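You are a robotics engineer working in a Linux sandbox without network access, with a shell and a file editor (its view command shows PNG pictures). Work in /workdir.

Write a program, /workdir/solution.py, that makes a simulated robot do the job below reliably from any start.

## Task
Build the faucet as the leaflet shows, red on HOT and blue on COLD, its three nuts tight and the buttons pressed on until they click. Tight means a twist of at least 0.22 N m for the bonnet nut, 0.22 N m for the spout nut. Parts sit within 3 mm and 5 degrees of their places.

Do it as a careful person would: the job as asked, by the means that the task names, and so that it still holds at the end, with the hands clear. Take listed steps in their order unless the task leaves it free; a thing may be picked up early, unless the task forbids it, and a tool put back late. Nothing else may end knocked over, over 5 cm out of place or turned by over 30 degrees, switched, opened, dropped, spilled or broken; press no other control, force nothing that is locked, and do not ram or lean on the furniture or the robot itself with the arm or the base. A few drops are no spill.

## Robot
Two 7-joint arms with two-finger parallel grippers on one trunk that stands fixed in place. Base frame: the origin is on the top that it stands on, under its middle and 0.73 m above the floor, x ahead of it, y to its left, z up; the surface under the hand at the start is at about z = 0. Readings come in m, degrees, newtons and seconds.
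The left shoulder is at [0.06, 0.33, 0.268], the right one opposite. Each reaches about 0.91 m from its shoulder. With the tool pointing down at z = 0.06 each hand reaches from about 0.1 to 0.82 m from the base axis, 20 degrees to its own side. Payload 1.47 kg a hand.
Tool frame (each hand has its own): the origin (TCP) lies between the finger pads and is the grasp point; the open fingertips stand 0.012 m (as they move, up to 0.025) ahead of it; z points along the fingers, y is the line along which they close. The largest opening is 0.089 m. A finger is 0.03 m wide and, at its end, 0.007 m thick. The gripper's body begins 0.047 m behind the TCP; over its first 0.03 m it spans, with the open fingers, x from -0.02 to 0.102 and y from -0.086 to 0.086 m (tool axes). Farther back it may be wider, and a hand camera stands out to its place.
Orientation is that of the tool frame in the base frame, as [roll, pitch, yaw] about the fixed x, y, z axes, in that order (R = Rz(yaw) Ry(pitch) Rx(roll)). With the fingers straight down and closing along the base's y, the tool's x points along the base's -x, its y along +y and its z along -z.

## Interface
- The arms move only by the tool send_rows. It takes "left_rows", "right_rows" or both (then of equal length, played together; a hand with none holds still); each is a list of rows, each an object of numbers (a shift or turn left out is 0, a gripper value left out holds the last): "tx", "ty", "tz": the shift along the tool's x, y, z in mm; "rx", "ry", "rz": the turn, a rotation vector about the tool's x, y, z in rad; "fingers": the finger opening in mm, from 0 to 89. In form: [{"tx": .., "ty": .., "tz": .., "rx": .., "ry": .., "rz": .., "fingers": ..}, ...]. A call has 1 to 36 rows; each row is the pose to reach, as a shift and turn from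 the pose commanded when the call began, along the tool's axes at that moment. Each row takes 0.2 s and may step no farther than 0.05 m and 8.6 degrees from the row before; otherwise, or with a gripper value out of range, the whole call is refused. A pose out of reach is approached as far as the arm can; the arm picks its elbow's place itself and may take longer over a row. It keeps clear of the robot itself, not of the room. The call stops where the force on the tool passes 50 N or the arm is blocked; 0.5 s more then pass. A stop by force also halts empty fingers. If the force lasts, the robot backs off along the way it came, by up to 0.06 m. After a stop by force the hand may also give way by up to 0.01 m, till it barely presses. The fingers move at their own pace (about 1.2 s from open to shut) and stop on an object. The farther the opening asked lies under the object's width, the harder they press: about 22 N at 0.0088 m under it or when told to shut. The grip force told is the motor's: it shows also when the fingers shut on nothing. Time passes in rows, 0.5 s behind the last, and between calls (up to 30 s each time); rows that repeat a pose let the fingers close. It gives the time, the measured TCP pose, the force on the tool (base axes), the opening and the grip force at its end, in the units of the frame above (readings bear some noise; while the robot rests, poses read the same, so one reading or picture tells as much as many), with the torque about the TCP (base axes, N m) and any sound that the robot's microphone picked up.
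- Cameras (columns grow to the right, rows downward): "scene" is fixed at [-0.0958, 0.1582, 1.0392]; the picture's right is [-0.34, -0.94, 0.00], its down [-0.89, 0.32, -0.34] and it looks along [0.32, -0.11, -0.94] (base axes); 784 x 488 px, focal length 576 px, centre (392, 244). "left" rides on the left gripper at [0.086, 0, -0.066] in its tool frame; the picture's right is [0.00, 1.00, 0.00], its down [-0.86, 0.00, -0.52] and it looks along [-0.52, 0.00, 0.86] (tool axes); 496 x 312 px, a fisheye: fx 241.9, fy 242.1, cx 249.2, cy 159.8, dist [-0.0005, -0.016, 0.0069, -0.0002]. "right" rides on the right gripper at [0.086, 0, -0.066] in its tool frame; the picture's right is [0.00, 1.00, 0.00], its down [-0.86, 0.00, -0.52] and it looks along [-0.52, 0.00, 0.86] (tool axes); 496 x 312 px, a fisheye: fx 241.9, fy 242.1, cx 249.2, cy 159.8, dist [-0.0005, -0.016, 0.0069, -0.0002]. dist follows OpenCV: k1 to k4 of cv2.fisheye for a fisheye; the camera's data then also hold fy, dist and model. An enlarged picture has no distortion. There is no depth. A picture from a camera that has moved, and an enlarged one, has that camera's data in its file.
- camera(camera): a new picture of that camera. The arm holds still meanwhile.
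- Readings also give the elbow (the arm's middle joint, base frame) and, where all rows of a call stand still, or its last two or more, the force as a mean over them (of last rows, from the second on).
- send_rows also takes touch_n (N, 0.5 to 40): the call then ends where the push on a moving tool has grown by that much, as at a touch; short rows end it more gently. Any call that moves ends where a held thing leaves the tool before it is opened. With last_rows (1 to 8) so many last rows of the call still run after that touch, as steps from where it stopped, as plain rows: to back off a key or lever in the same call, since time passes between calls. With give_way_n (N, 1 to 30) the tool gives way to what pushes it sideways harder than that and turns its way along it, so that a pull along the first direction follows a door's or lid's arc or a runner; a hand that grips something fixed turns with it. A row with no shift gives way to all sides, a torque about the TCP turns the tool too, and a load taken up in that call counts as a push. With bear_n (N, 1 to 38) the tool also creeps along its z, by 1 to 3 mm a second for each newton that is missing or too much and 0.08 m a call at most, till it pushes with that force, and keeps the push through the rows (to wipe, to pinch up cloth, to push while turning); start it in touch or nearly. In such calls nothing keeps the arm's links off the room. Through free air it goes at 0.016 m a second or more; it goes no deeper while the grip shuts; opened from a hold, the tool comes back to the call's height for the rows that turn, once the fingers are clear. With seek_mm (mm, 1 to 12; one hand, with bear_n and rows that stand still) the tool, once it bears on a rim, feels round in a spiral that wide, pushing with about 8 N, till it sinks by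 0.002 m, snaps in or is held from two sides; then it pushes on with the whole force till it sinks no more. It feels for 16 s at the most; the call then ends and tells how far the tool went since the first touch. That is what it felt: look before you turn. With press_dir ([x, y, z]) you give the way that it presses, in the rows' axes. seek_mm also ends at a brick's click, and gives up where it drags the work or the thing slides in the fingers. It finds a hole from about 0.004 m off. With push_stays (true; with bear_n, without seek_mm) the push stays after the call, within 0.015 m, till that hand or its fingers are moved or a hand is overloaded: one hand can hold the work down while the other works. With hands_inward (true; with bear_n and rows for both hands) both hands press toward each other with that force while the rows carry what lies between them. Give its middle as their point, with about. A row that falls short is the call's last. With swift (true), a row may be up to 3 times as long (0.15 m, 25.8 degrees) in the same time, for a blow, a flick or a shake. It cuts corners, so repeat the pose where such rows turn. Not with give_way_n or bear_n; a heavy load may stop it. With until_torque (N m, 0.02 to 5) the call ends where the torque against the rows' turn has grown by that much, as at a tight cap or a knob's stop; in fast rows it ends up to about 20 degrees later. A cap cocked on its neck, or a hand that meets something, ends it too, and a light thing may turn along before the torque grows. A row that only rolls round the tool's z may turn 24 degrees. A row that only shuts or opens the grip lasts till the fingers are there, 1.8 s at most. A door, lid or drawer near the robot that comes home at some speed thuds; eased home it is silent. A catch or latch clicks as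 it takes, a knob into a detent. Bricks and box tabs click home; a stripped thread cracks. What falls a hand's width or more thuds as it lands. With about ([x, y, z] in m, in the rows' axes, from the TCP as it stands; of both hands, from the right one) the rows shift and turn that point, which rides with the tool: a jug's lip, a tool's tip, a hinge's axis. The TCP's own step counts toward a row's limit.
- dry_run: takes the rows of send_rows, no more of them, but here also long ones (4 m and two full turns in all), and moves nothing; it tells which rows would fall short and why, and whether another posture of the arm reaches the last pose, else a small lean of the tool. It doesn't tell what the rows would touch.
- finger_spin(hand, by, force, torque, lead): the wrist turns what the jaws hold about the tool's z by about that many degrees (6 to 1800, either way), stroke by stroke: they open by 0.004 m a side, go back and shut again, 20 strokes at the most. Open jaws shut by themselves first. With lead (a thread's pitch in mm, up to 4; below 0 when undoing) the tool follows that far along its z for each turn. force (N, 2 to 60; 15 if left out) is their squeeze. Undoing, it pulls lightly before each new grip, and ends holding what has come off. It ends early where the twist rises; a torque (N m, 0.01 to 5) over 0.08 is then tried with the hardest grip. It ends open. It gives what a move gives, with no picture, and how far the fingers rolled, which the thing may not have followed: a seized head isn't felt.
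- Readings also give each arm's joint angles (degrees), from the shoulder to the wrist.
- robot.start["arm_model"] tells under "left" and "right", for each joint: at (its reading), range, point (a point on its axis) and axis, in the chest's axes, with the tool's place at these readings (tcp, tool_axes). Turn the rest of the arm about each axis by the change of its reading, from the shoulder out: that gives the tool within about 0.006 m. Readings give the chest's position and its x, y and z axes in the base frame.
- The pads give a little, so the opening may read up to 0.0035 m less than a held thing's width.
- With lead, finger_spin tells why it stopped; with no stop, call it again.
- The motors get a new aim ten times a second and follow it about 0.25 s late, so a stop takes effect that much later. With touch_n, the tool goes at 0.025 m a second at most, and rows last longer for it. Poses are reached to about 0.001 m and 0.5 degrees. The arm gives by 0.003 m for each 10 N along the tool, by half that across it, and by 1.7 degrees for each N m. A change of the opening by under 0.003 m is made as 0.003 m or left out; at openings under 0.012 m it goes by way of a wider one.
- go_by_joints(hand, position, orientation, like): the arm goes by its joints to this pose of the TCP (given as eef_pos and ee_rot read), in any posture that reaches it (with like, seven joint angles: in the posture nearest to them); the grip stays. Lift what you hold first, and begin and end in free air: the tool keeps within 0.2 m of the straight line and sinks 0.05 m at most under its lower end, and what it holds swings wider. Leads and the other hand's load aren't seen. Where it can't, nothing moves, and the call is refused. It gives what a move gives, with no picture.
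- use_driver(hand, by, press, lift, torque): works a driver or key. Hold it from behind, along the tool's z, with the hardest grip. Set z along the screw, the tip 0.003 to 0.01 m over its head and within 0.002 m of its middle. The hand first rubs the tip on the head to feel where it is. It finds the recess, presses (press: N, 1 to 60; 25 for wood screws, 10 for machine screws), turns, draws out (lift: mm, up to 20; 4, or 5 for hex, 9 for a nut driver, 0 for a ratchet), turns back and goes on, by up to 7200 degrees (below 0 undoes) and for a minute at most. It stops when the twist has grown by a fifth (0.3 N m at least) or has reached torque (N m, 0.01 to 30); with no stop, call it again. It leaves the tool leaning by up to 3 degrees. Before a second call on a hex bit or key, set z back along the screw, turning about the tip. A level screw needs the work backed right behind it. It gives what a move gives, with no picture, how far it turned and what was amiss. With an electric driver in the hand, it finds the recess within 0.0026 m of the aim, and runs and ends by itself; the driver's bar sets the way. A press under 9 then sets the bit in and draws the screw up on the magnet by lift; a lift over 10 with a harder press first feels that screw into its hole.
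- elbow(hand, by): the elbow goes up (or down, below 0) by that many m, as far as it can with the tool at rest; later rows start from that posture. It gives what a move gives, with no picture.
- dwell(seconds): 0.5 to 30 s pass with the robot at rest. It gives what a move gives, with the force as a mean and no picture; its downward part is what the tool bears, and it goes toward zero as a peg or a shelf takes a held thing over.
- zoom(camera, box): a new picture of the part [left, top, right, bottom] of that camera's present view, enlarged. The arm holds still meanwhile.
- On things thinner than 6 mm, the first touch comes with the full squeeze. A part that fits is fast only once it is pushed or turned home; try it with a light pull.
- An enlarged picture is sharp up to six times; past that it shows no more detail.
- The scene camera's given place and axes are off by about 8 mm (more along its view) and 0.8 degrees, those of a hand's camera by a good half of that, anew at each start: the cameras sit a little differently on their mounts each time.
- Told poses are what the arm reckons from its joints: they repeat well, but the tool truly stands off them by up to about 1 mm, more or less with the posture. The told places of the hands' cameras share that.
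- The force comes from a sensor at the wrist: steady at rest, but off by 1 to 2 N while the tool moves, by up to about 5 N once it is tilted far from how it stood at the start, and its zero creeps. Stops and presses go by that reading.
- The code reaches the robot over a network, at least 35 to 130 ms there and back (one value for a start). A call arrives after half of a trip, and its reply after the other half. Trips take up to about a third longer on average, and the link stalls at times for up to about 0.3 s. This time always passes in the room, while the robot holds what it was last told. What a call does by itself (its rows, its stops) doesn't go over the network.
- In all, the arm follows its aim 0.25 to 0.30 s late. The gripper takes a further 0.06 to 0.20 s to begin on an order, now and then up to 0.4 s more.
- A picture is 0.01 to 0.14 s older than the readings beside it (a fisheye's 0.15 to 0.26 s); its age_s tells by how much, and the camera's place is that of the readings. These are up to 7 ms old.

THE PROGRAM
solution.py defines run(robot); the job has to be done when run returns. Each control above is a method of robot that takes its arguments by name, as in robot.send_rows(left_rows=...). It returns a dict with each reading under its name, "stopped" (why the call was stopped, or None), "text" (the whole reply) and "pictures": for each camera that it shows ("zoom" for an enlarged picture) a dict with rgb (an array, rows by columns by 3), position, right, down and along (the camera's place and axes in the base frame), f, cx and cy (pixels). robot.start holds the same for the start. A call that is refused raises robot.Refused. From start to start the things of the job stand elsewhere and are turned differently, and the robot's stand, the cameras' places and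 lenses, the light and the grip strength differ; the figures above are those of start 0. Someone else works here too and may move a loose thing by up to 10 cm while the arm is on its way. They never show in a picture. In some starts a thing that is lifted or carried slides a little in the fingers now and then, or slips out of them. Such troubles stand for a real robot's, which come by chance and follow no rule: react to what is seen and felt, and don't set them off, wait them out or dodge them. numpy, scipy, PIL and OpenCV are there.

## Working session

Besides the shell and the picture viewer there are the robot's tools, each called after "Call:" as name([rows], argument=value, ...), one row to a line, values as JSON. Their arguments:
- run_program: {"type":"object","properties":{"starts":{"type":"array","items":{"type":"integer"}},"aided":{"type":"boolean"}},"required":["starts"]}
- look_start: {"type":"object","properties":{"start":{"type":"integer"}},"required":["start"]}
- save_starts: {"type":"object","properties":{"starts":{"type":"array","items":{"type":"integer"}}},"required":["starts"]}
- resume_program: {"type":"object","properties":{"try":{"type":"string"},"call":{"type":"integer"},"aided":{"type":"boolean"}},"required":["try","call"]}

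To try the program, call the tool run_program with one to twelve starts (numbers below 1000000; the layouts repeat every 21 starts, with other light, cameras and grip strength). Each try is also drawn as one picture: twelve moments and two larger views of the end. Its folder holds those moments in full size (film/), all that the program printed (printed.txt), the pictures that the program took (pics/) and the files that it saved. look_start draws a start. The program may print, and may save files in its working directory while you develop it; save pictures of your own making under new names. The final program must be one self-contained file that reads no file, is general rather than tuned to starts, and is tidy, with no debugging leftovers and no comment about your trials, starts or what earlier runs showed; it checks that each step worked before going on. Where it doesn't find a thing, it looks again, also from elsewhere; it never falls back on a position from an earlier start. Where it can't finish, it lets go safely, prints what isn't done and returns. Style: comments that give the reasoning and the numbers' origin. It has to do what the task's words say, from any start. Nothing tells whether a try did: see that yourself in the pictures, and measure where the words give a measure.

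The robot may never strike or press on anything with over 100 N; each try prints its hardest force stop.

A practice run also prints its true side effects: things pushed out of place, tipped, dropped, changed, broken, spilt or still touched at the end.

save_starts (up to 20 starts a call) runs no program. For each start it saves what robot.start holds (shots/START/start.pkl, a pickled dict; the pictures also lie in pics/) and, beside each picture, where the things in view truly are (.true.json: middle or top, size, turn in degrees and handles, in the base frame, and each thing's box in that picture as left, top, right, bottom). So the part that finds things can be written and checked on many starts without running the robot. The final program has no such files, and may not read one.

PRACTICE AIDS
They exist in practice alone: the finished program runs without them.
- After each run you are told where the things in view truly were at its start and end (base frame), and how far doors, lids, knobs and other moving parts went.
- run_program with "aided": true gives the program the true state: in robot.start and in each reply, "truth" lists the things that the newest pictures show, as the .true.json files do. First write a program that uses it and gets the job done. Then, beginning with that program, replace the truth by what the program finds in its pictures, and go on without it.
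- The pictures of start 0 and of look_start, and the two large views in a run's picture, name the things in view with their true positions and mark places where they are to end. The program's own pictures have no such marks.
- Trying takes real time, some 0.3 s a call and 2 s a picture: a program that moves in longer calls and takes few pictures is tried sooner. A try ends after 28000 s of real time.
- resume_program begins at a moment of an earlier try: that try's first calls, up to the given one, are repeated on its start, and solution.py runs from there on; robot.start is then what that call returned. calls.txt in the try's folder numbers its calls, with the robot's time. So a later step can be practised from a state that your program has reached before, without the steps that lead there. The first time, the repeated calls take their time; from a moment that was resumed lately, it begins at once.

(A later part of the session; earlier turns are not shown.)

Call:
run_program(starts=[20,210,211,212,213,214,215,216,217,218])

```text
start 20: the program ran to its end; ended at 1300 s after 564 calls; force stops 0; side effects: none; picture: runs/055_start20/film.png
truly, at the start (base frame, m): cover plate middle [0.164, 0.018, 0.007], turned -82.0 degrees; valve seal middle [0.245, -0.112, 0.007], turned -90.0 degrees; hot cartridge middle [0.185, 0.201, 0.037], turned -83.0 degrees; valve shroud middle [0.269, -0.221, 0.025], turned -91.0 degrees; cross handle middle [0.437, 0.175, 0.008], turned -98.0 degrees; valve seal middle [0.175, -0.274, 0.007], turned -114.0 degrees; cold cartridge middle [0.174, 0.301, 0.037], turned -83.0 degrees; valve shroud middle [0.266, -0.329, 0.025], turned -77.0 degrees; cross handle middle [0.383, 0.295, 0.008], turned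 -5.0 degrees; spray diverter middle [0.18, 0.251, 0.022], turned -83.0 degrees; bearing ring middle [0.367, -0.333, 0.004], turned -62.0 degrees; swivel spout middle [0.326, 0.426, 0.056], turned -89.0 degrees; bonnet nut middle [0.251, 0.195, 0.009], turned -81.0 degrees; hot button middle [0.393, -0.24, 0.006], turned -77.0 degrees; bonnet nut middle [0.264, 0.296, 0.009], turned -76.0 degrees; cold button middle [0.393, -0.188, 0.006], turned -58.0 degrees
truly, at the end (base frame, m): cover plate middle [0.31, 0.001, 0.07], turned -90.0 degrees; valve seal middle [0.309, -0.101, 0.08], turned -85.0 degrees; hot cartridge middle [0.31, 0.102, 0.119], turned -83.0 degrees; valve shroud middle [0.31, -0.102, 0.102], turned -77.0 degrees; cross handle middle [0.31, -0.102, 0.135], turned 179.0 degrees; valve seal middle [0.31, 0.103, 0.08], turned -33.0 degrees; cold cartridge middle [0.31, -0.102, 0.119], turned -129.0 degrees; valve shroud middle [0.31, 0.102, 0.102], turned -27.0 degrees; cross handle middle [0.31, 0.101, 0.135], turned 1.0 degrees; spray diverter middle [0.31, 0.0, 0.116], turned -97.0 degrees; bearing ring middle [0.31, 0.0, 0.081], turned 142.0 degrees; swivel spout middle [0.228, 0.003, 0.127], turned -92.0 degrees; bonnet nut middle [0.31, 0.102, 0.109], turned -129.0 degrees; hot button middle [0.31, 0.102, 0.149], turned -36.0 degrees; bonnet nut middle [0.31, -0.102, 0.109], turned -147.0 degrees; cold button middle [0.31, -0.102, 0.149], turned -29.0 degrees
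The faucet is built.

start 210: the program ran to its end; ended at 1132 s after 504 calls; force stops 0; side effects: none; picture: runs/055_start210/film.png
truly, at the start (base frame, m): cover plate middle [0.233, -0.082, 0.007], turned -91.0 degrees; valve seal middle [0.166, -0.141, 0.007], turned -103.0 degrees; hot cartridge middle [0.175, 0.144, 0.037], turned -92.0 degrees; valve shroud middle [0.324, -0.246, 0.025], turned -92.0 degrees; cross handle middle [0.406, 0.142, 0.008], turned -70.0 degrees; valve seal middle [0.246, -0.346, 0.007], turned -120.0 degrees; cold cartridge middle [0.179, 0.244, 0.037], turned -92.0 degrees; valve shroud middle [0.332, -0.381, 0.025], turned -93.0 degrees; cross handle middle [0.383, 0.272, 0.008], turned -47.0 degrees; spray diverter middle [0.177, 0.194, 0.022], turned -92.0 degrees; bearing ring middle [0.52, -0.258, 0.004], turned -72.0 degrees; swivel spout middle [0.395, 0.381, 0.056], turned -101.0 degrees; bonnet nut middle [0.251, 0.164, 0.009], turned -97.0 degrees; hot button middle [0.39, -0.373, 0.006], turned -124.0 degrees; bonnet nut middle [0.315, 0.174, 0.009], turned -68.0 degrees; cold button middle [0.398, -0.217, 0.006], turned -121.0 degrees
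truly, at the end (base frame, m): cover plate middle [0.36, -0.051, 0.07], turned -90.0 degrees; valve seal middle [0.36, 0.052, 0.08], turned -117.0 degrees; hot cartridge middle [0.36, 0.052, 0.119], turned -77.0 degrees; valve shroud middle [0.36, 0.052, 0.102], turned 13.0 degrees; cross handle middle [0.36, -0.152, 0.135], turned 179.0 degrees; valve seal middle [0.36, -0.152, 0.08], turned -89.0 degrees; cold cartridge middle [0.36, -0.152, 0.119], turned -117.0 degrees; valve shroud middle [0.36, -0.152, 0.102], turned 12.0 degrees; cross handle middle [0.36, 0.052, 0.135], turned -90.0 degrees; spray diverter middle [0.36, -0.05, 0.116], turned -92.0 degrees; bearing ring middle [0.36, -0.05, 0.081], turned 0.0 degrees; swivel spout middle [0.278, -0.047, 0.127], turned -92.0 degrees; bonnet nut middle [0.36, 0.052, 0.109], turned -129.0 degrees; hot button middle [0.36, 0.052, 0.149], turned -19.0 degrees; bonnet nut middle [0.36, -0.152, 0.109], turned -114.0 degrees; cold button middle [0.36, -0.152, 0.149], turned 14.0 degrees
Trouble with the ring: the fingers did not close on it
The faucet is built.

start 211: the program ran to its end; ended at 1361 s after 592 calls; force stops 0; side effects: none; picture: runs/055_start211/film.png
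truly, at the start (base frame, m): cover plate middle [0.223, 0.018, 0.007], turned -76.0 degrees; valve seal middle [0.089, -0.14, 0.007], turned -86.0 degrees; hot cartridge middle [0.155, 0.223, 0.037], turned -104.0 degrees; valve shroud middle [0.259, -0.172, 0.025], turned -69.0 degrees; cross handle middle [0.389, 0.097, 0.008], turned -95.0 degrees; valve seal middle [0.148, -0.224, 0.007], turned -108.0 degrees; cold cartridge middle [0.179, 0.32, 0.037], turned -104.0 degrees; valve shroud middle [0.194, -0.311, 0.025], turned -105.0 degrees; cross handle middle [0.459, 0.294, 0.008], turned -32.0 degrees; spray diverter middle [0.167, 0.271, 0.022], turned -104.0 degrees; bearing ring middle [0.425, -0.289, 0.004], turned -70.0 degrees; swivel spout middle [0.377, 0.409, 0.056], turned -90.0 degrees; bonnet nut middle [0.262, 0.211, 0.009], turned -114.0 degrees; hot button middle [0.335, -0.24, 0.006], turned -83.0 degrees; bonnet nut middle [0.261, 0.275, 0.009], turned -85.0 degrees; cold button middle [0.4, -0.108, 0.006], turned -81.0 degrees
truly, at the end (base frame, m): cover plate middle [0.31, -0.001, 0.07], turned -90.0 degrees; hot cartridge middle [0.31, 0.102, 0.119], turned -104.0 degrees; valve shroud middle [0.309, -0.102, 0.102], turned -39.0 degrees; cross handle middle [0.31, -0.102, 0.135], turned -90.0 degrees; cold cartridge middle [0.31, -0.102, 0.119], turned -159.0 degrees; valve shroud middle [0.31, 0.102, 0.102], turned -65.0 degrees; cross handle middle [0.311, 0.101, 0.135], turned -91.0 degrees; spray diverter middle [0.31, 0.0, 0.116], turned -132.0 degrees; bearing ring middle [0.31, 0.0, 0.081], turned -42.0 degrees; swivel spout middle [0.228, 0.002, 0.127], turned -92.0 degrees; bonnet nut middle [0.31, 0.102, 0.109],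 turned -150.0 degrees; hot button middle [0.31, 0.102, 0.149], turned -45.0 degrees; bonnet nut middle [0.31, -0.102, 0.109], turned -151.0 degrees; cold button middle [0.31, -0.102, 0.149], turned -66.0 degrees; spout nut middle [0.31, 0.0, 0.128], turned -58.0 degrees; garden tank middle [0.318, -0.74, 0.036], turned -90.0 degrees
Trouble with the cold shroud: it is not where it was seen
Trouble with the cold handle: it slipped out of the fingers
The faucet is built.

start 212: the program ran to its end; ended at 1194 s after 534 calls; force stops 0; side effects: none; picture: runs/055_start212/film.png
truly, at the start (base frame, m): cover plate middle [0.249, -0.087, 0.007], turned -119.0 degrees; valve seal middle [0.235, -0.245, 0.007], turned -82.0 degrees; hot cartridge middle [0.201, 0.153, 0.037], turned -105.0 degrees; valve shroud middle [0.295, -0.269, 0.025], turned -86.0 degrees; cross handle middle [0.403, 0.135, 0.008], turned -43.0 degrees; valve seal middle [0.167, -0.273, 0.007], turned -79.0 degrees; cold cartridge middle [0.226, 0.25, 0.037], turned -105.0 degrees; valve shroud middle [0.315, -0.372, 0.025], turned -114.0 degrees; cross handle middle [0.5, 0.163, 0.008], turned -69.0 degrees; spray diverter middle [0.213, 0.201, 0.022], turned -105.0 degrees; bearing ring middle [0.457, -0.365, 0.004], turned -78.0 degrees; swivel spout middle [0.28, 0.342, 0.056], turned -100.0 degrees; bonnet nut middle [0.306, 0.138, 0.009], turned -86.0 degrees; hot button middle [0.355, -0.31, 0.006], turned -124.0 degrees; bonnet nut middle [0.306, 0.24, 0.009], turned -74.0 degrees; cold button middle [0.413, -0.253, 0.006], turned -57.0 degrees
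truly, at the end (base frame, m): cover plate middle [0.361, -0.05, 0.07], turned -90.0 degrees; valve seal middle [0.36, -0.152, 0.08], turned -29.0 degrees; hot cartridge middle [0.36, 0.052, 0.119], turned -105.0 degrees; valve shroud middle [0.361, 0.052, 0.102], turned -51.0 degrees; cross handle middle [0.36, -0.152, 0.135], turned 180.0 degrees; valve seal middle [0.359, 0.052, 0.08], turned -67.0 degrees; cold cartridge middle [0.36, -0.152, 0.119], turned -135.0 degrees; valve shroud middle [0.36, -0.152, 0.102], turned -9.0 degrees; cross handle middle [0.36, 0.052, 0.135], turned -90.0 degrees; spray diverter middle [0.36, -0.05, 0.116], turned -134.0 degrees; bearing ring middle [0.36, -0.05, 0.081], turned 40.0 degrees; swivel spout middle [0.278, -0.048, 0.127], turned -91.0 degrees; bonnet nut middle [0.36, -0.152, 0.109], turned -124.0 degrees; hot button middle [0.36, 0.052, 0.151], turned -74.0 degrees; bonnet nut middle [0.36, 0.052, 0.109], turned -120.0 degrees; cold button middle [0.36, -0.152, 0.149], turned 2.0 degrees
Trouble with the hot seal: the fingers did not close on it
The faucet is built.

start 213: the program ran to its end; ended at 1236 s after 524 calls; force stops 0; side effects: none; picture: runs/055_start213/film.png
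truly, at the start (base frame, m): cover plate middle [0.221, -0.075, 0.007], turned -110.0 degrees; valve seal middle [0.108, -0.133, 0.007], turned -126.0 degrees; hot cartridge middle [0.191, 0.173, 0.037], turned -107.0 degrees; valve shroud middle [0.333, -0.265, 0.025], turned -87.0 degrees; cross handle middle [0.448, 0.072, 0.008], turned -36.0 degrees; valve seal middle [0.194, -0.295, 0.007], turned -91.0 degrees; cold cartridge middle [0.22, 0.269, 0.037], turned -107.0 degrees; valve shroud middle [0.327, -0.346, 0.025], turned -71.0 degrees; cross handle middle [0.429, 0.238, 0.008], turned -71.0 degrees; spray diverter middle [0.205, 0.221, 0.022], turned -107.0 degrees; bearing ring middle [0.525, -0.343, 0.004], turned -73.0 degrees; swivel spout middle [0.382, 0.363, 0.056], turned -77.0 degrees; bonnet nut middle [0.312, 0.159, 0.009], turned -73.0 degrees; hot button middle [0.464, -0.251, 0.006], turned -119.0 degrees; bonnet nut middle [0.304, 0.241, 0.009], turned -69.0 degrees; cold button middle [0.404, -0.219, 0.006], turned -83.0 degrees
truly, at the end (base frame, m): cover plate middle [0.361, -0.049, 0.07], turned -90.0 degrees; valve seal middle [0.359, 0.052, 0.08], turned -148.0 degrees; hot cartridge middle [0.36, 0.052, 0.119], turned -107.0 degrees; valve shroud middle [0.36, 0.052, 0.102], turned -46.0 degrees; cross handle middle [0.36, -0.152, 0.135], turned -91.0 degrees; valve seal middle [0.36, -0.152, 0.08], turned -75.0 degrees; cold cartridge middle [0.36, -0.151, 0.119], turned -147.0 degrees; valve shroud middle [0.36, -0.151, 0.102], turned 34.0 degrees; cross handle middle [0.36, 0.052, 0.135], turned -89.0 degrees; spray diverter middle [0.36, -0.05, 0.116], turned -139.0 degrees; bearing ring middle [0.36, -0.05, 0.081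], turned 41.0 degrees; swivel spout middle [0.278, -0.05, 0.127], turned -90.0 degrees; bonnet nut middle [0.36, -0.152, 0.109], turned -116.0 degrees; hot button middle [0.36, 0.052, 0.149], turned -79.0 degrees; bonnet nut middle [0.36, 0.052, 0.109], turned -98.0 degrees; cold button middle [0.36, -0.151, 0.151], turned 52.0 degrees
Trouble with the hot bonnet nut: the fingers did not close on it
The faucet is built.

start 214: the program ran to its end; ended at 1314 s after 571 calls; force stops 0; side effects: none; picture: runs/055_start214/film.png
truly, at the start (base frame, m): cover plate middle [0.157, -0.025, 0.007], turned -73.0 degrees; valve seal middle [0.194, -0.207, 0.007], turned -128.0 degrees; hot cartridge middle [0.162, 0.202, 0.037], turned -95.0 degrees; valve shroud middle [0.251, -0.209, 0.025], turned -89.0 degrees; cross handle middle [0.406, 0.173, 0.008], turned -70.0 degrees; valve seal middle [0.145, -0.225, 0.007], turned -85.0 degrees; cold cartridge middle [0.17, 0.302, 0.037], turned -95.0 degrees; valve shroud middle [0.277, -0.311, 0.025], turned -101.0 degrees; cross handle middle [0.406, 0.284, 0.008], turned -20.0 degrees; spray diverter middle [0.166, 0.252, 0.022], turned -95.0 degrees; bearing ring middle [0.413, -0.201, 0.004], turned -119.0 degrees; swivel spout middle [0.27, 0.39, 0.056], turned -90.0 degrees; bonnet nut middle [0.237, 0.2, 0.009], turned -105.0 degrees; hot button middle [0.424, -0.266, 0.006], turned -106.0 degrees; bonnet nut middle [0.257, 0.298, 0.009], turned -93.0 degrees; cold button middle [0.4, -0.104, 0.006], turned -118.0 degrees
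truly, at the end (base frame, m): cover plate middle [0.31, 0.001, 0.07], turned -90.0 degrees; valve seal middle [0.309, -0.102, 0.08], turned -114.0 degrees; hot cartridge middle [0.31, 0.102, 0.119], turned -95.0 degrees; valve shroud middle [0.31, -0.102, 0.102], turned -74.0 degrees; cross handle middle [0.311, -0.101, 0.135], turned -180.0 degrees; valve seal middle [0.31, 0.102, 0.08], turned -156.0 degrees; cold cartridge middle [0.311, -0.102, 0.119], turned -140.0 degrees; valve shroud middle [0.31, 0.102, 0.102], turned -51.0 degrees; cross handle middle [0.31, 0.102, 0.135], turned -91.0 degrees; spray diverter middle [0.31, 0.001, 0.116], turned -126.0 degrees; bearing ring middle [0.31, 0.0, 0.081], turned -91.0 degrees; swivel spout middle [0.228, 0.002, 0.127], turned -92.0 degrees; bonnet nut middle [0.31, 0.102, 0.109], turned -149.0 degrees; hot button middle [0.31, 0.102, 0.149], turned -55.0 degrees; bonnet nut middle [0.31, -0.102, 0.109], turned -156.0 degrees; cold button middle [0.311, -0.102, 0.149], turned -104.0 degrees
Trouble with the hot seal: the fingers did not close on it
Trouble with the hot seal: the fingers did not close on it
The faucet is built.

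start 215: the program ran to its end; ended at 1242 s after 550 calls; force stops 0; side effects: none; picture: runs/055_start215/film.png
truly, at the start (base frame, m): cover plate middle [0.212, 0.02, 0.007], turned -75.0 degrees; valve seal middle [0.061, -0.081, 0.007], turned -87.0 degrees; hot cartridge middle [0.164, 0.206, 0.037], turned -116.0 degrees; valve shroud middle [0.261, -0.208, 0.025], turned -79.0 degrees; cross handle middle [0.382, 0.133, 0.008], turned -44.0 degrees; valve seal middle [0.056, -0.137, 0.007], turned -123.0 degrees; cold cartridge middle [0.207, 0.296, 0.037], turned -116.0 degrees; valve shroud middle [0.265, -0.331, 0.025], turned -89.0 degrees; cross handle middle [0.41, 0.304, 0.008], turned -23.0 degrees; spray diverter middle [0.185, 0.251, 0.022], turned -116.0 degrees; bearing ring middle [0.405, -0.259, 0.004], turned -116.0 degrees; swivel spout middle [0.375, 0.421, 0.056], turned -74.0 degrees; bonnet nut middle [0.276, 0.207, 0.009], turned -88.0 degrees; hot button middle [0.321, -0.326, 0.006], turned -74.0 degrees; bonnet nut middle [0.279, 0.268, 0.009], turned -90.0 degrees; cold button middle [0.337, -0.173, 0.006], turned -126.0 degrees
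truly, at the end (base frame, m): cover plate middle [0.31, 0.0, 0.07], turned -90.0 degrees; valve seal middle [0.31, -0.102, 0.08], turned 25.0 degrees; hot cartridge middle [0.31, 0.102, 0.119], turned -116.0 degrees; valve shroud middle [0.31, -0.102, 0.102], turned -64.0 degrees; cross handle middle [0.311, -0.102, 0.135], turned -90.0 degrees; cold cartridge middle [0.31, -0.102, 0.119], turned -160.0 degrees; valve shroud middle [0.31, 0.102, 0.102], turned -39.0 degrees; cross handle middle [0.31, 0.102, 0.135], turned -90.0 degrees; spray diverter middle [0.31, 0.0, 0.116], turned -132.0 degrees; bearing ring middle [0.31, 0.0, 0.081], turned -28.0 degrees; swivel spout middle [0.228, 0.003, 0.127], turned -92.0 degrees; bonnet nut middle [0.31, -0.102, 0.109], turned -133.0 degrees; hot button middle [0.31, 0.102, 0.149], turned -14.0 degrees; bonnet nut middle [0.31, 0.102, 0.109], turned -132.0 degrees; cold button middle [0.31, -0.102, 0.149], turned -126.0 degrees; spout nut middle [0.31, 0.0, 0.128], turned -76.0 degrees
Trouble with the cold handle: the fingers did not close on it
The faucet is built.

start 216: the program ran to its end; ended at 1205 s after 516 calls; force stops 0; side effects: none; picture: runs/055_start216/film.png
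truly, at the start (base frame, m): cover plate middle [0.21, -0.071, 0.007], turned -117.0 degrees; valve seal middle [0.25, -0.239, 0.007], turned -106.0 degrees; hot cartridge middle [0.185, 0.166, 0.037], turned -120.0 degrees; valve shroud middle [0.34, -0.247, 0.025], turned -116.0 degrees; cross handle middle [0.459, 0.16, 0.008], turned -89.0 degrees; valve seal middle [0.206, -0.228, 0.007], turned -112.0 degrees; cold cartridge middle [0.236, 0.252, 0.037], turned -120.0 degrees; valve shroud middle [0.336, -0.36, 0.025], turned -72.0 degrees; cross handle middle [0.487, 0.251, 0.008], turned -22.0 degrees; spray diverter middle [0.211, 0.209, 0.022], turned -120.0 degrees; bearing ring middle [0.461, -0.371, 0.004], turned -100.0 degrees; swivel spout middle [0.37, 0.384, 0.056], turned -90.0 degrees; bonnet nut middle [0.319, 0.167, 0.009], turned -104.0 degrees; hot button middle [0.485, -0.288, 0.006], turned -96.0 degrees; bonnet nut middle [0.311, 0.265, 0.009], turned -82.0 degrees; cold button middle [0.483, -0.229, 0.006], turned -114.0 degrees
truly, at the end (base frame, m): cover plate middle [0.361, -0.049, 0.07], turned -90.0 degrees; valve seal middle [0.359, 0.052, 0.08], turned -58.0 degrees; hot cartridge middle [0.36, 0.052, 0.119], turned -110.0 degrees; valve shroud middle [0.36, 0.052, 0.102], turned -11.0 degrees; cross handle middle [0.36, 0.052, 0.135], turned 180.0 degrees; valve seal middle [0.359, -0.152, 0.08], turned -127.0 degrees; cold cartridge middle [0.36, -0.152, 0.119], turned -155.0 degrees; valve shroud middle [0.36, -0.151, 0.102], turned 18.0 degrees; cross handle middle [0.36, -0.152, 0.135], turned -90.0 degrees; spray diverter middle [0.36, -0.049, 0.116], turned -137.0 degrees; bearing ring middle [0.36, -0.05, 0.081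], turned 16.0 degrees; swivel spout middle [0.278, -0.049, 0.127], turned -91.0 degrees; bonnet nut middle [0.36, -0.152, 0.109], turned -146.0 degrees; hot button middle [0.36, 0.052, 0.149], turned -125.0 degrees; bonnet nut middle [0.36, 0.052, 0.109], turned -131.0 degrees; cold button middle [0.36, -0.152, 0.149], turned -145.0 degrees
Trouble with the cold seal: it slipped out of the fingers
Trouble with the ring: it slipped out of the fingers
The faucet is built.

start 217: the program ran to its end; ended at 1095 s after 471 calls; force stops 0; side effects: none; picture: runs/055_start217/film.png
truly, at the start (base frame, m): cover plate middle [0.23, -0.071, 0.007], turned -78.0 degrees; valve seal middle [0.198, -0.271, 0.007], turned -120.0 degrees; hot cartridge middle [0.154, 0.104, 0.037], turned -97.0 degrees; valve shroud middle [0.318, -0.258, 0.025], turned -86.0 degrees; cross handle middle [0.459, 0.07, 0.008], turned -55.0 degrees; valve seal middle [0.135, -0.203, 0.007], turned -126.0 degrees; cold cartridge middle [0.165, 0.204, 0.037], turned -97.0 degrees; valve shroud middle [0.245, -0.367, 0.025], turned -102.0 degrees; cross handle middle [0.401, 0.226, 0.008], turned -30.0 degrees; spray diverter middle [0.159, 0.154, 0.022], turned -97.0 degrees; bearing ring middle [0.58, -0.278, 0.004], turned -93.0 degrees; swivel spout middle [0.327, 0.331, 0.056], turned -90.0 degrees; bonnet nut middle [0.26, 0.159, 0.009], turned -121.0 degrees; hot button middle [0.33, -0.354, 0.006], turned -65.0 degrees; bonnet nut middle [0.323, 0.215, 0.009], turned -89.0 degrees; cold button middle [0.427, -0.199, 0.006], turned -103.0 degrees
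truly, at the end (base frame, m): cover plate middle [0.361, -0.049, 0.07], turned -90.0 degrees; valve seal middle [0.359, -0.153, 0.08], turned -120.0 degrees; hot cartridge middle [0.36, 0.052, 0.119], turned -72.0 degrees; valve shroud middle [0.361, -0.152, 0.102], turned -56.0 degrees; cross handle middle [0.36, -0.152, 0.135], turned -90.0 degrees; valve seal middle [0.359, 0.052, 0.08], turned -135.0 degrees; cold cartridge middle [0.36, -0.152, 0.119], turned -104.0 degrees; valve shroud middle [0.36, 0.053, 0.102], turned -73.0 degrees; cross handle middle [0.36, 0.053, 0.135], turned -90.0 degrees; spray diverter middle [0.36, -0.05, 0.116], turned -92.0 degrees; bearing ring middle [0.36, -0.05, 0.081], turned 100.0 degrees; swivel spout middle [0.278, -0.047, 0.127], turned -93.0 degrees; bonnet nut middle [0.36, -0.152, 0.109], turned -154.0 degrees; hot button middle [0.36, 0.052, 0.149], turned 36.0 degrees; bonnet nut middle [0.36, 0.052, 0.109], turned -126.0 degrees; cold button middle [0.36, -0.152, 0.149], turned -13.0 degrees
The faucet is built.

start 218: the program ran to its end; ended at 1173 s after 515 calls; force stops 0; side effects: none; picture: runs/055_start218/film.png
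truly, at the start (base frame, m): cover plate middle [0.165, -0.016, 0.007], turned -110.0 degrees; valve seal middle [0.228, -0.232, 0.007], turned -67.0 degrees; hot cartridge middle [0.182, 0.181, 0.037], turned -99.0 degrees; valve shroud middle [0.287, -0.22, 0.025], turned -74.0 degrees; cross handle middle [0.383, 0.181, 0.008], turned -80.0 degrees; valve seal middle [0.146, -0.282, 0.007], turned -88.0 degrees; cold cartridge middle [0.198, 0.28, 0.037], turned -99.0 degrees; valve shroud middle [0.236, -0.33, 0.025], turned -64.0 degrees; cross handle middle [0.44, 0.274, 0.008], turned -46.0 degrees; spray diverter middle [0.19, 0.231, 0.022], turned -99.0 degrees; bearing ring middle [0.405, -0.223, 0.004], turned -99.0 degrees; swivel spout middle [0.274, 0.401, 0.056], turned -81.0 degrees; bonnet nut middle [0.265, 0.204, 0.009], turned -95.0 degrees; hot button middle [0.302, -0.279, 0.006], turned -116.0 degrees; bonnet nut middle [0.264, 0.292, 0.009], turned -103.0 degrees; cold button middle [0.35, -0.254, 0.006], turned -99.0 degrees
truly, at the end (base frame, m): cover plate middle [0.311, 0.0, 0.07], turned -90.0 degrees; valve seal middle [0.31, -0.102, 0.08], turned -79.0 degrees; hot cartridge middle [0.31, 0.102, 0.119], turned -100.0 degrees; valve shroud middle [0.31, -0.101, 0.102], turned -59.0 degrees; cross handle middle [0.31, 0.102, 0.135], turned -89.0 degrees; valve seal middle [0.31, 0.103, 0.08], turned -36.0 degrees; cold cartridge middle [0.31, -0.102, 0.119], turned -140.0 degrees; valve shroud middle [0.31, 0.102, 0.102], turned 102.0 degrees; cross handle middle [0.311, -0.102, 0.135], turned -89.0 degrees; spray diverter middle [0.31, 0.0, 0.116], turned -126.0 degrees; bearing ring middle [0.31, 0.0, 0.081], turned -65.0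 degrees; swivel spout middle [0.228, 0.001, 0.127], turned -91.0 degrees; bonnet nut middle [0.31, -0.102, 0.109], turned 112.0 degrees; hot button middle [0.31, 0.102, 0.149], turned -91.0 degrees; bonnet nut middle [0.31, 0.102, 0.109], turned -151.0 degrees; cold button middle [0.31, -0.102, 0.149], turned -69.0 degrees
Trouble with the spout nut: it does not sit right
The faucet is built.
```

```bash
cd /workdir; for s in 212 213 216; do echo == $s; grep -A7 "lowered .* button" runs/055_start$s/log.txt | grep -v "=====\|plan\|elbow\|look" | cut -c1-220; done; echo; grep -A60 "===== spout nut" runs/055_start218/log.txt | grep -v elbow | sed -n '1,44p' | cut -c1-260
```

```text
== 212
[508 1153s] lowered hot button [  0.4   0.3 144.5] force [ 0.8 -0.5  4.1] (49.80 0.20 -0.30) 
[509 1154s]    reply (heard: snap)
[513 1161s] pressed hot button 0.68 [-0.6 -1.1  2.3]
[520 1171s] gripped cold button 16.60 27.60 [ 0.2 -0.1  0.7]
[524 1176s] in hand cold button 0.75 shift [-0.7 -0.4  1.4] gap 16.60 
[526 1179s] lowered cold button [  0.1  -0.2 144.1] force [-0.6 -0.6  4.4] (45.10 0.10 -0.10) 
[531 1188s]    reply (heard: snap)
[531 1188s] pressed cold button -0.47 [-1.1 -0.7  3. ]
[534 1194s] PRINT The faucet is built.
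== 213
[493 1180s] lowered hot button [  0.1   1.  148.3] force [-0.8 -1.4  9.2] (55.20 0.30 -0.20) 
[494 1182s]    reply (the right tool went since the first touch: [-0.0005, -0.0012, -0.0052] heard: snap stopped in row 2 (right hand): it sank and bears again, or is held from two sides)
[494 1182s] sought hot button [ -0.4   0.1 143.2] force [0.7 0.4 1.4]
[496 1185s] lowered hot button [ -0.5   0.2 143.2] force [-0.2 -0.1  0.1] (55.20 1.20 0.30) 
[501 1193s] pressed hot button -1.58 [-7.1 -7.7 22.1]
[504 1199s] short [ 0.3  1.2 11.3] [ 11.8  -8.2   1.4 152.   13.6  35.1  92.2]
[509 1207s] gripped cold button 16.70 27.60 [ 0.1 -0.1  0.5]
[513 1214s] in hand cold button 0.61 shift [-0.3 -0.4  0.3] gap 16.70 
[515 1218s] lowered cold button [  0.7   0.2 145.1] force [-0.5 -0.9  4.5] (45.20 -8.00 0.00) 
[516 1220s]    reply (heard: snap)
[520 1227s] pressed cold button 0.50 [-1.2 -0.7  2.4]
[524 1236s] PRINT The faucet is built.
== 216
[483 1150s] lowered hot button [  0.4   0.  148.8] force [-0.4 -1.1  1. ] (135.00 -0.30 0.00) 
[484 1153s]    reply (the right tool went since the first touch: [-0.0001, -0.0012, -0.0061] heard: snap stopped in row 2 (right hand): it sank and bears again, or is held from two sides)
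[484 1153s] sought hot button [  0.4  -0.8 143.1] force [1.  0.4 0.5]
[486 1155s] lowered hot button [  0.5  -0.8 143.1] force [ 0.3 -0.2 -0.6] (135.10 -0.10 -0.30) 
[491 1164s] pressed hot button -1.43 [-6.6 -8.7 21.4]
[494 1168s] short [ 0.6  0.5 14.1] [  23.9    6.4  -10.5  135.     2.3   39.  -153.3]
[499 1175s] gripped cold button 16.80 27.50 [ 0.3 -0.2  0. ]
[503 1180s] in hand cold button 0.76 shift [-0.6  0.4  0.2] gap 16.80 
[505 1184s] lowered cold button [  0.6   0.1 149.3] force [ 0.4 -0.1  0.3] (135.20 -0.10 -0.30) 
[506 1186s]    reply (the right tool went since the first touch: [-0.0013, -0.0007, -0.0062] heard: snap stopped in row 2 (right hand): it sank and bears again, or is held from two sides)
[506 1186s] sought cold button [ -0.3  -0.2 143.1] force [0.6 0.3 1.2]
[508 1189s] lowered cold button [ -0.2  -0.2 143.1] force [-0.2 -0.2  0. ] (135.20 -0.30 -0.90) 
[513 1198s] pressed cold button -0.62 [-0.5 -0.5  2.2]
[516 1205s] PRINT The faucet is built.

[379 849s] ===== spout nut cpu 144.79
[381 852s] plan spout nut right ([ 428.3 -150.2  110.1] -45.00 0.00 0.00) end 0 pitch 0.00 42
[384 855s] look spout nut 0.72 [ 428.  -151.2    0.1] off [-0.3 -1.   0.1] yaw 0.00 0.00
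[387 861s] gripped spout nut 37.00 28.00 [ 0.9 -0.1  0.4]
[391 866s] in hand spout nut 0.51 shift [ 1.  -0.5 -0.4] gap 37.00 
[393 870s] lowered spout nut [  0.4  -0.3 123.5] force [ 0.7 -1.4  1.9] (45.40 0.00 0.00) 
[397 939s]    reply (fingers rolled: 1050.0 strokes: 7)
[397 939s] spin ([310.9  -0.8 152.1] -104.90 0.10 -0.50) 119.94 54.80 (-0.01 0.07 0.00)
[398 986s]    reply (fingers rolled: 413.0 strokes: 5 stopped: the twist at the wrist rose to the torque asked for)
[398 986s] spin ([310.8  -0.5 149.8] 69.20 0.10 0.30) 117.64 55.10 (0.02 0.09 -0.01)
[401 987s] on post spout nut 0.62 [ 0.2  0.4 -0.2] best (0.62 [310.2  -0.2 116.8]) yaw 90.40 ()
[404 989s] spout yaw -3.00 () 180.19
[411 1002s] PRINT Trouble with the spout nut: it does not sit right
[411 1002s] ===== spout nut cpu 147.33
[418 1024s]    reply (fingers rolled: 17.0 strokes: 2 stopped: the twist at the wrist rose to the torque asked for)
[418 1024s] spin ([310.4  -0.5 148.8] 71.90 -0.10 -0.00) 116.69 55.10 (0.01 0.07 -0.01)
[421 1025s] on post spout nut 0.65 [ 0.   0.2 -0.2] best (0.65 [310.   -0.4 116.8]) yaw 90.40 ()
[424 1027s] spout yaw -1.00 () 180.19
[424 1027s] ===== hot handle cpu 148.59
[426 1029s] plan hot handle right ([382.  180.6 103.7] 56.35 0.00 0.00) end 0 pitch 0.00 21
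[429 1032s] look hot handle 0.62 [382.7 179.9  -0.2] off [ 0.7 -0.7 -0.2] yaw 10.50 11.35
[432 1038s] gripped hot handle 42.20 27.70 [0.4 0.  0.5]
[437 1043s] in hand hot handle 0.59 shift [-0.7 -0.   0.7] gap 42.20 
[439 1046s] lowered hot handle [  0.3  -0.3 148.7] force [ 0.3 -0.4 -0.4] (45.40 0.00 -0.10) 
[440 1054s]    reply (the right tool went since the first touch: [-0.0002, -0.0009, 0.0001] stopped in row 2 (right hand): it sank and bears again, or is held from two sides)
[440 1054s] sought hot handle [  0.5  -0.9 127.6] force [0.8 0.7 0.6]
[442 1056s] lowered hot handle [  0.7  -0.6 127.6] force [ 0.  -0.7  2.8] (45.60 0.50 0.20) 
[446 1058s] on post hot handle 0.61 [-0.3 -1.3 -1.2] best (0.61 [309.8 100.2 125.9]) yaw 0.51 ()
[446 1058s] ===== cold handle cpu 149.44
[450 1067s] plan cold handle left ([439.4 273.6 103.7] 2.98 0.00 0.00) end 0 pitch 0.00 43
[453 1071s] look cold handle 0.76 [439.6 273.8  -0.6] off [ 0.3  0.2 -0.6] yaw 44.02 47.98
[456 1078s] gripped cold handle 43.90 27.60 [-0.2 -0.6  0. ]
[460 1084s] in hand cold handle 0.66 shift [-0.1  0.6  1. ] gap 43.90 
[462 1087s] lowered cold handle [ -0.6   0.3 148.9] force [-0.5 -0.2 -0.3] (-44.70 -0.10 -0.20) 
[463 1092s]    reply (the left tool went since the first touch: [0.0002, 0.0008, -0.0225] stopped in row 2 (left hand): it sank and bears again, or is held from two sides)
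[463 1092s] sought cold handle [ -0.5   1.1 126.2] force [ 0.1 -1.3  0.7]
[465 1094s] lowered cold handle [ -0.5   1.1 126.7] force [-0.3 -0.8 -0.6] (-44.80 -0.30 -0.20) 
[469 1097s] on post cold handle 0.51 [-0.5  0.3 -0.5] best (0.51 [ 309.4 -102.   126.5]) yaw 0.78 ()
[469 1097s] ===== hot button cpu 150.47
[470 1097s] plan hot button left ([ 300.9 -278.3  101. ] -75.00 0.00 0.00) end 0 pitch 0.00 34
[473 1101s] look hot button 0.94 [ 302.  -278.9    0.1] off [ 1.1 -0.6  0.1] yaw 0.00 0.00
[476 1106s] gripped hot button 16.80 27.90 [-0.3 -0.6 -0.2]
[481 1114s] in hand hot button 0.69 shift [-1.   0.1  0.5] gap 16.80 
[483 1118s] lowered hot button [  0.5  -0.7 144.9] force [-2.3  1.   4.9] (-49.90 -0.10 0.00) 
```

```bash
cd /workdir && for s in 210 212 213 214 215; do echo == $s; grep -B4 -A5 "did not close" runs/055_start$s/log.txt | grep -v "=====\|elbow\|leads" | cut -c1-200; done; grep -h "spout yaw" runs/055_start*/log.txt | cut -c1-100
```

```text
== 210
[242 365s] plan ring right ([ 520.4 -276.4  100.2] -90.00 -16.00 -0.00) end 0 pitch 16.00 16
[245 370s] look ring 0.97 [ 521.3 -258.1    0.4] off [ 0.9 -1.3  0.4] yaw 0.00 0.00
[248 376s] gripped ring 0.00 22.60 [-0.7  0.5  0.4]
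[250 380s] PRINT Trouble with the ring: the fingers did not close on it
[256 387s] not at [ 521.3 -258.1    0. ]
[270 400s] inspect ring [ 515.2 -339.7    0. ] 0.98 -> 0.97 [ 516.2 -339.8    3.4] tilt 0.97 ()
== 212
[176 265s] plan hot seal right ([ 205.8 -249.8   96.8] 30.00 -32.00 0.00) end 0 pitch 32.00 5
[179 270s] look hot seal 0.82 [ 169.5 -272.     0.6] off [2.6 0.3 0.6] yaw 0.00 0.00
[182 275s] gripped hot seal 0.00 15.40 [0.  0.1 0.8]
[184 277s] PRINT Trouble with the hot seal: the fingers did not close on it
[195 296s] not at [ 169.5 -272.     0. ]
== 213
[283 455s] plan hot bonnet nut left ([302.9 240.  105. ] -15.00 0.00 0.00) end 0 pitch 0.00 37
[286 460s] look hot bonnet nut 0.80 [303.4 240.5   0. ] off [0.6 0.5 0. ] yaw 0.00 0.00
[289 466s] gripped hot bonnet nut 0.00 22.60 [-0.3  0.4  0.6]
[291 470s] PRINT Trouble with the hot bonnet nut: the fingers did not close on it
[305 491s] inspect hot bonnet nut [303.4 240.5   0. ] 0.26 -> 0.80 [267.4 192.1   8.3] tilt 0.00 ()
[309 503s] plan hot bonnet nut left ([267.4 192.1 105. ] -43.64 0.00 0.00) end 0 pitch 0.00 33
== 214
[146 216s] plan hot seal right ([ 165.8 -186.    96.8] 60.00 -32.00 -0.00) end 0 pitch 32.00 8
[149 222s] look hot seal 0.85 [ 146.  -224.7    0.6] off [2.7 0.3 0.6] yaw 0.00 0.00
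[152 228s] gripped hot seal 0.00 18.60 [0.3 0.  0.5]
[154 230s] PRINT Trouble with the hot seal: the fingers did not close on it
[167 250s] inspect hot seal [ 146.  -224.7    0. ] 0.48 -> 0.46 [ 192.2 -208.6   15. ] tilt 0.52 ()
[176 258s] inspect hot seal [ 192.2 -208.6    8. ] 0.71 -> 0.45 [ 194.1 -209.    15.6] tilt 1.34 ()
[180 271s] plan hot seal right ([ 209.3 -200.2  113.1] 28.86 -15.81 0.49) end 0 pitch 16.00 11
--
[185 277s] plan hot seal right ([ 218.4 -201.5  111.8] 13.86 -15.94 0.53) end 0 pitch 16.00 7
[188 279s] look hot seal 0.50 [ 200.5 -206.1    7.9] off [ 0.8 -1.  -0.2] yaw -1.21 -1.21
[191 285s] gripped hot seal 0.00 18.20 [ 0.2 -0.3 -0.1]
[193 288s] PRINT Trouble with the hot seal: the fingers did not close on it
[202 296s] inspect hot seal [ 200.5 -206.2    0. ] 0.55 -> 0.18 [ 192.5 -197.3   14.9] tilt 2.82 ()
[205 299s] inspect hot seal [ 200.5 -206.2    0. ] 0.48 -> 0.26 [ 197.3 -198.8   13.9] tilt 1.38 ()
== 215
[463 1088s] plan cold handle left ([402.3 135.2 106.8] 3.87 -16.00 -0.00) end 0 pitch 16.00 14
[466 1093s] look cold handle 0.61 [380.8 133.1  -0.1] off [-0.4 -0.7 -0.1] yaw 44.66 48.87
[469 1099s] gripped cold handle 20.50 28.00 [-0.9  0.2 18.1]
[471 1103s] short [ 3.2 -2.4  8. ] [ 15.4   6.5  10.2 130.6   8.   57.3  24.3]
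[472 1104s] PRINT Trouble with the cold handle: the fingers did not close on it
[481 1118s] inspect cold handle [380.8 133.1   0. ] 0.62 -> 0.69 [388.4 131.7   8.2] tilt 0.89 ()
[482 1118s] plan cold handle left ([398.9 131.5 106.8] -1.07 -8.00 0.00) end 0 pitch 8.00 17
[485 1129s] look cold handle 0.68 [388.  131.3  -0.1] off [-0.4 -0.3 -0.1] yaw 43.67 43.93
[488 1136s] gripped cold handle 44.20 27.20 [ 1.  -0.1 -0.5]
[478 1160s] spout yaw -2.50 () 180.11
[421 991s] spout yaw -2.00 () 179.94
[461 1150s] spout yaw -2.00 () 179.77
[449 1058s] spout yaw -1.00 () 179.89
[434 1081s] spout yaw -0.50 () 180.03
[485 1171s] spout yaw -1.50 () 180.05
[439 1052s] spout yaw -2.00 () 180.01
[428 1057s] spout yaw -0.50 () 180.10
[383 943s] spout yaw -2.50 () 179.80
[404 989s] spout yaw -3.00 () 180.19
[424 1027s] spout yaw -1.00 () 180.19
```

```bash
cd /workdir && awk '/===== hot seal/{f=1} /===== hot cartridge/{f=0} f' runs/055_start214/log.txt | grep -v elbow | cut -c1-250; grep -h "on post spout\b\|lowered spout \[" runs/055_start21[0-3]/log.txt | grep -v nut | cut -c1-160
```

```text
[141 206s] ===== hot seal cpu 125.92
[146 216s] plan hot seal right ([ 165.8 -186.    96.8] 60.00 -32.00 -0.00) end 0 pitch 32.00 8
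[149 222s] look hot seal 0.85 [ 146.  -224.7    0.6] off [2.7 0.3 0.6] yaw 0.00 0.00
[152 228s] gripped hot seal 0.00 18.60 [0.3 0.  0.5]
[154 230s] PRINT Trouble with the hot seal: the fingers did not close on it
[154 230s] ===== hot seal cpu 126.73
[167 250s] inspect hot seal [ 146.  -224.7    0. ] 0.48 -> 0.46 [ 192.2 -208.6   15. ] tilt 0.52 ()
[176 258s] inspect hot seal [ 192.2 -208.6    8. ] 0.71 -> 0.45 [ 194.1 -209.    15.6] tilt 1.34 ()
[180 271s] plan hot seal right ([ 209.3 -200.2  113.1] 28.86 -15.81 0.49) end 0 pitch 16.00 11
[183 276s] look hot seal 0.62 [ 199.8 -205.1    7.9] off [ 7.6  3.4 -0.1] yaw -1.21 -1.21
[185 277s] plan hot seal right ([ 218.4 -201.5  111.8] 13.86 -15.94 0.53) end 0 pitch 16.00 7
[188 279s] look hot seal 0.50 [ 200.5 -206.1    7.9] off [ 0.8 -1.  -0.2] yaw -1.21 -1.21
[191 285s] gripped hot seal 0.00 18.20 [ 0.2 -0.3 -0.1]
[193 288s] PRINT Trouble with the hot seal: the fingers did not close on it
[193 288s] ===== hot seal cpu 133.41
[202 296s] inspect hot seal [ 200.5 -206.2    0. ] 0.55 -> 0.18 [ 192.5 -197.3   14.9] tilt 2.82 ()
[205 299s] inspect hot seal [ 200.5 -206.2    0. ] 0.48 -> 0.26 [ 197.3 -198.8   13.9] tilt 1.38 ()
[210 308s] leads hot seal right (200 105) ((0.00 [48.3 44.3  0. ]) (0.00 [150.2 283.6   0. ]) (0.90 [ 167.1 -166.4    0. ]) (0.00 [ 292.6 -483.5    0. ]) (0.00 [ 344.6 -457.4    0. ]))
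[223 329s] inspect hot seal [ 167.1 -166.4    0. ] 0.88 -> 0.93 [ 165.8 -166.9    7.3] tilt 0.00 ()
[227 342s] plan hot seal right ([ 158.2 -138.5  104.1] 105.05 -24.00 0.00) end None pitch 24.00 23
[230 348s] look hot seal 0.90 [ 167.5 -166.7    0.7] off [1.7 0.2 0.7] yaw 0.05 0.05
[233 354s] gripped hot seal 16.70 24.80 [ 0.3 -0.2  0.5]
[239 367s] set down hot seal [ 350.7 -250.     0. ] [ 0.6 -0.   0. ] [ 0.3 -0.4  0.4]
[255 390s] inspect hot seal [ 350.7 -250.     0. ] 0.88 -> 0.95 [ 349.2 -249.6    7.6] tilt 0.00 ()
[259 401s] plan hot seal right ([ 349.2 -249.6  103. ] 15.00 0.00 0.00) end 0 pitch 0.00 43
[262 405s] look hot seal 0.92 [ 350.6 -250.     0.5] off [ 1.4 -0.4  0.5] yaw -0.00 -0.00
[265 410s] gripped hot seal 16.30 24.50 [-0.6  0.1  2.4]
[269 416s] in hand hot seal 0.35 shift [-0.1  1.3  0.2] gap 16.30 
[271 420s] lowered hot seal [  0.2  -0.1 101.1] force [ 0.3 -0.1  0. ] (60.00 0.10 0.20) 
[275 424s] bore 0.83 0.00 ()
[275 424s] ===== cold seal cpu 149.79
[279 433s] plan cold seal left ([ 209.9 -199.1  103.8] -150.00 16.00 -0.00) end 0 pitch 16.00 10
[282 440s] look cold seal 0.91 [ 192.7 -208.1    0.5] off [-0.7  0.5  0.5] yaw 0.00 0.00
[285 446s] gripped cold seal 16.30 25.50 [ 0.1 -0.4  0.2]
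[290 452s] in hand cold seal 0.35 shift [ 0.9  0.4 -1.9] gap 16.00 
[292 455s] lowered cold seal [  0.5  -0.7 102. ] force [ 0.1 -0.2  0.7] (-135.20 15.80 0.00) 
[296 460s] bore 0.97 0.00 ()
[348 749s] lowered spout [ 0.9  0.2 98.7] force [-0.8  0.4 -2.7] (2.00 0.40 0.00) 
[349 749s] on post spout 0.67 [-0.9 -1.1  0.8] best (0.68 [360.2 -50.6  97.2]) yaw -178.06 ()
[349 783s] lowered spout [ 0.5 -0.3 85.4] force [-2.3  0.5  0.9] (1.80 0.20 0.00) 
[350 783s] on post spout 0.81 [ 0.4 -0.1 -0.4] best (0.81 [311.   -0.7  84.6]) yaw -178.23 ()
[378 829s] lowered spout [ 0.5  0.9 85.7] force [-0.4  0.3 -0.6] (2.19 -7.50 0.10) 
[379 829s] on post spout 0.85 [-0.3 -0.1  0.9] best (0.85 [359.1 -50.5  85.9]) yaw -178.11 ()
[363 824s] lowered spout [-0.1 -0.1 85.8] force [-0.6  0.7  2.7] (2.10 0.40 -0.10) 
[364 824s] on post spout 0.79 [0.2 0.2 0.2] best (0.79 [359.2 -51.3  85.2]) yaw -177.97 ()
```

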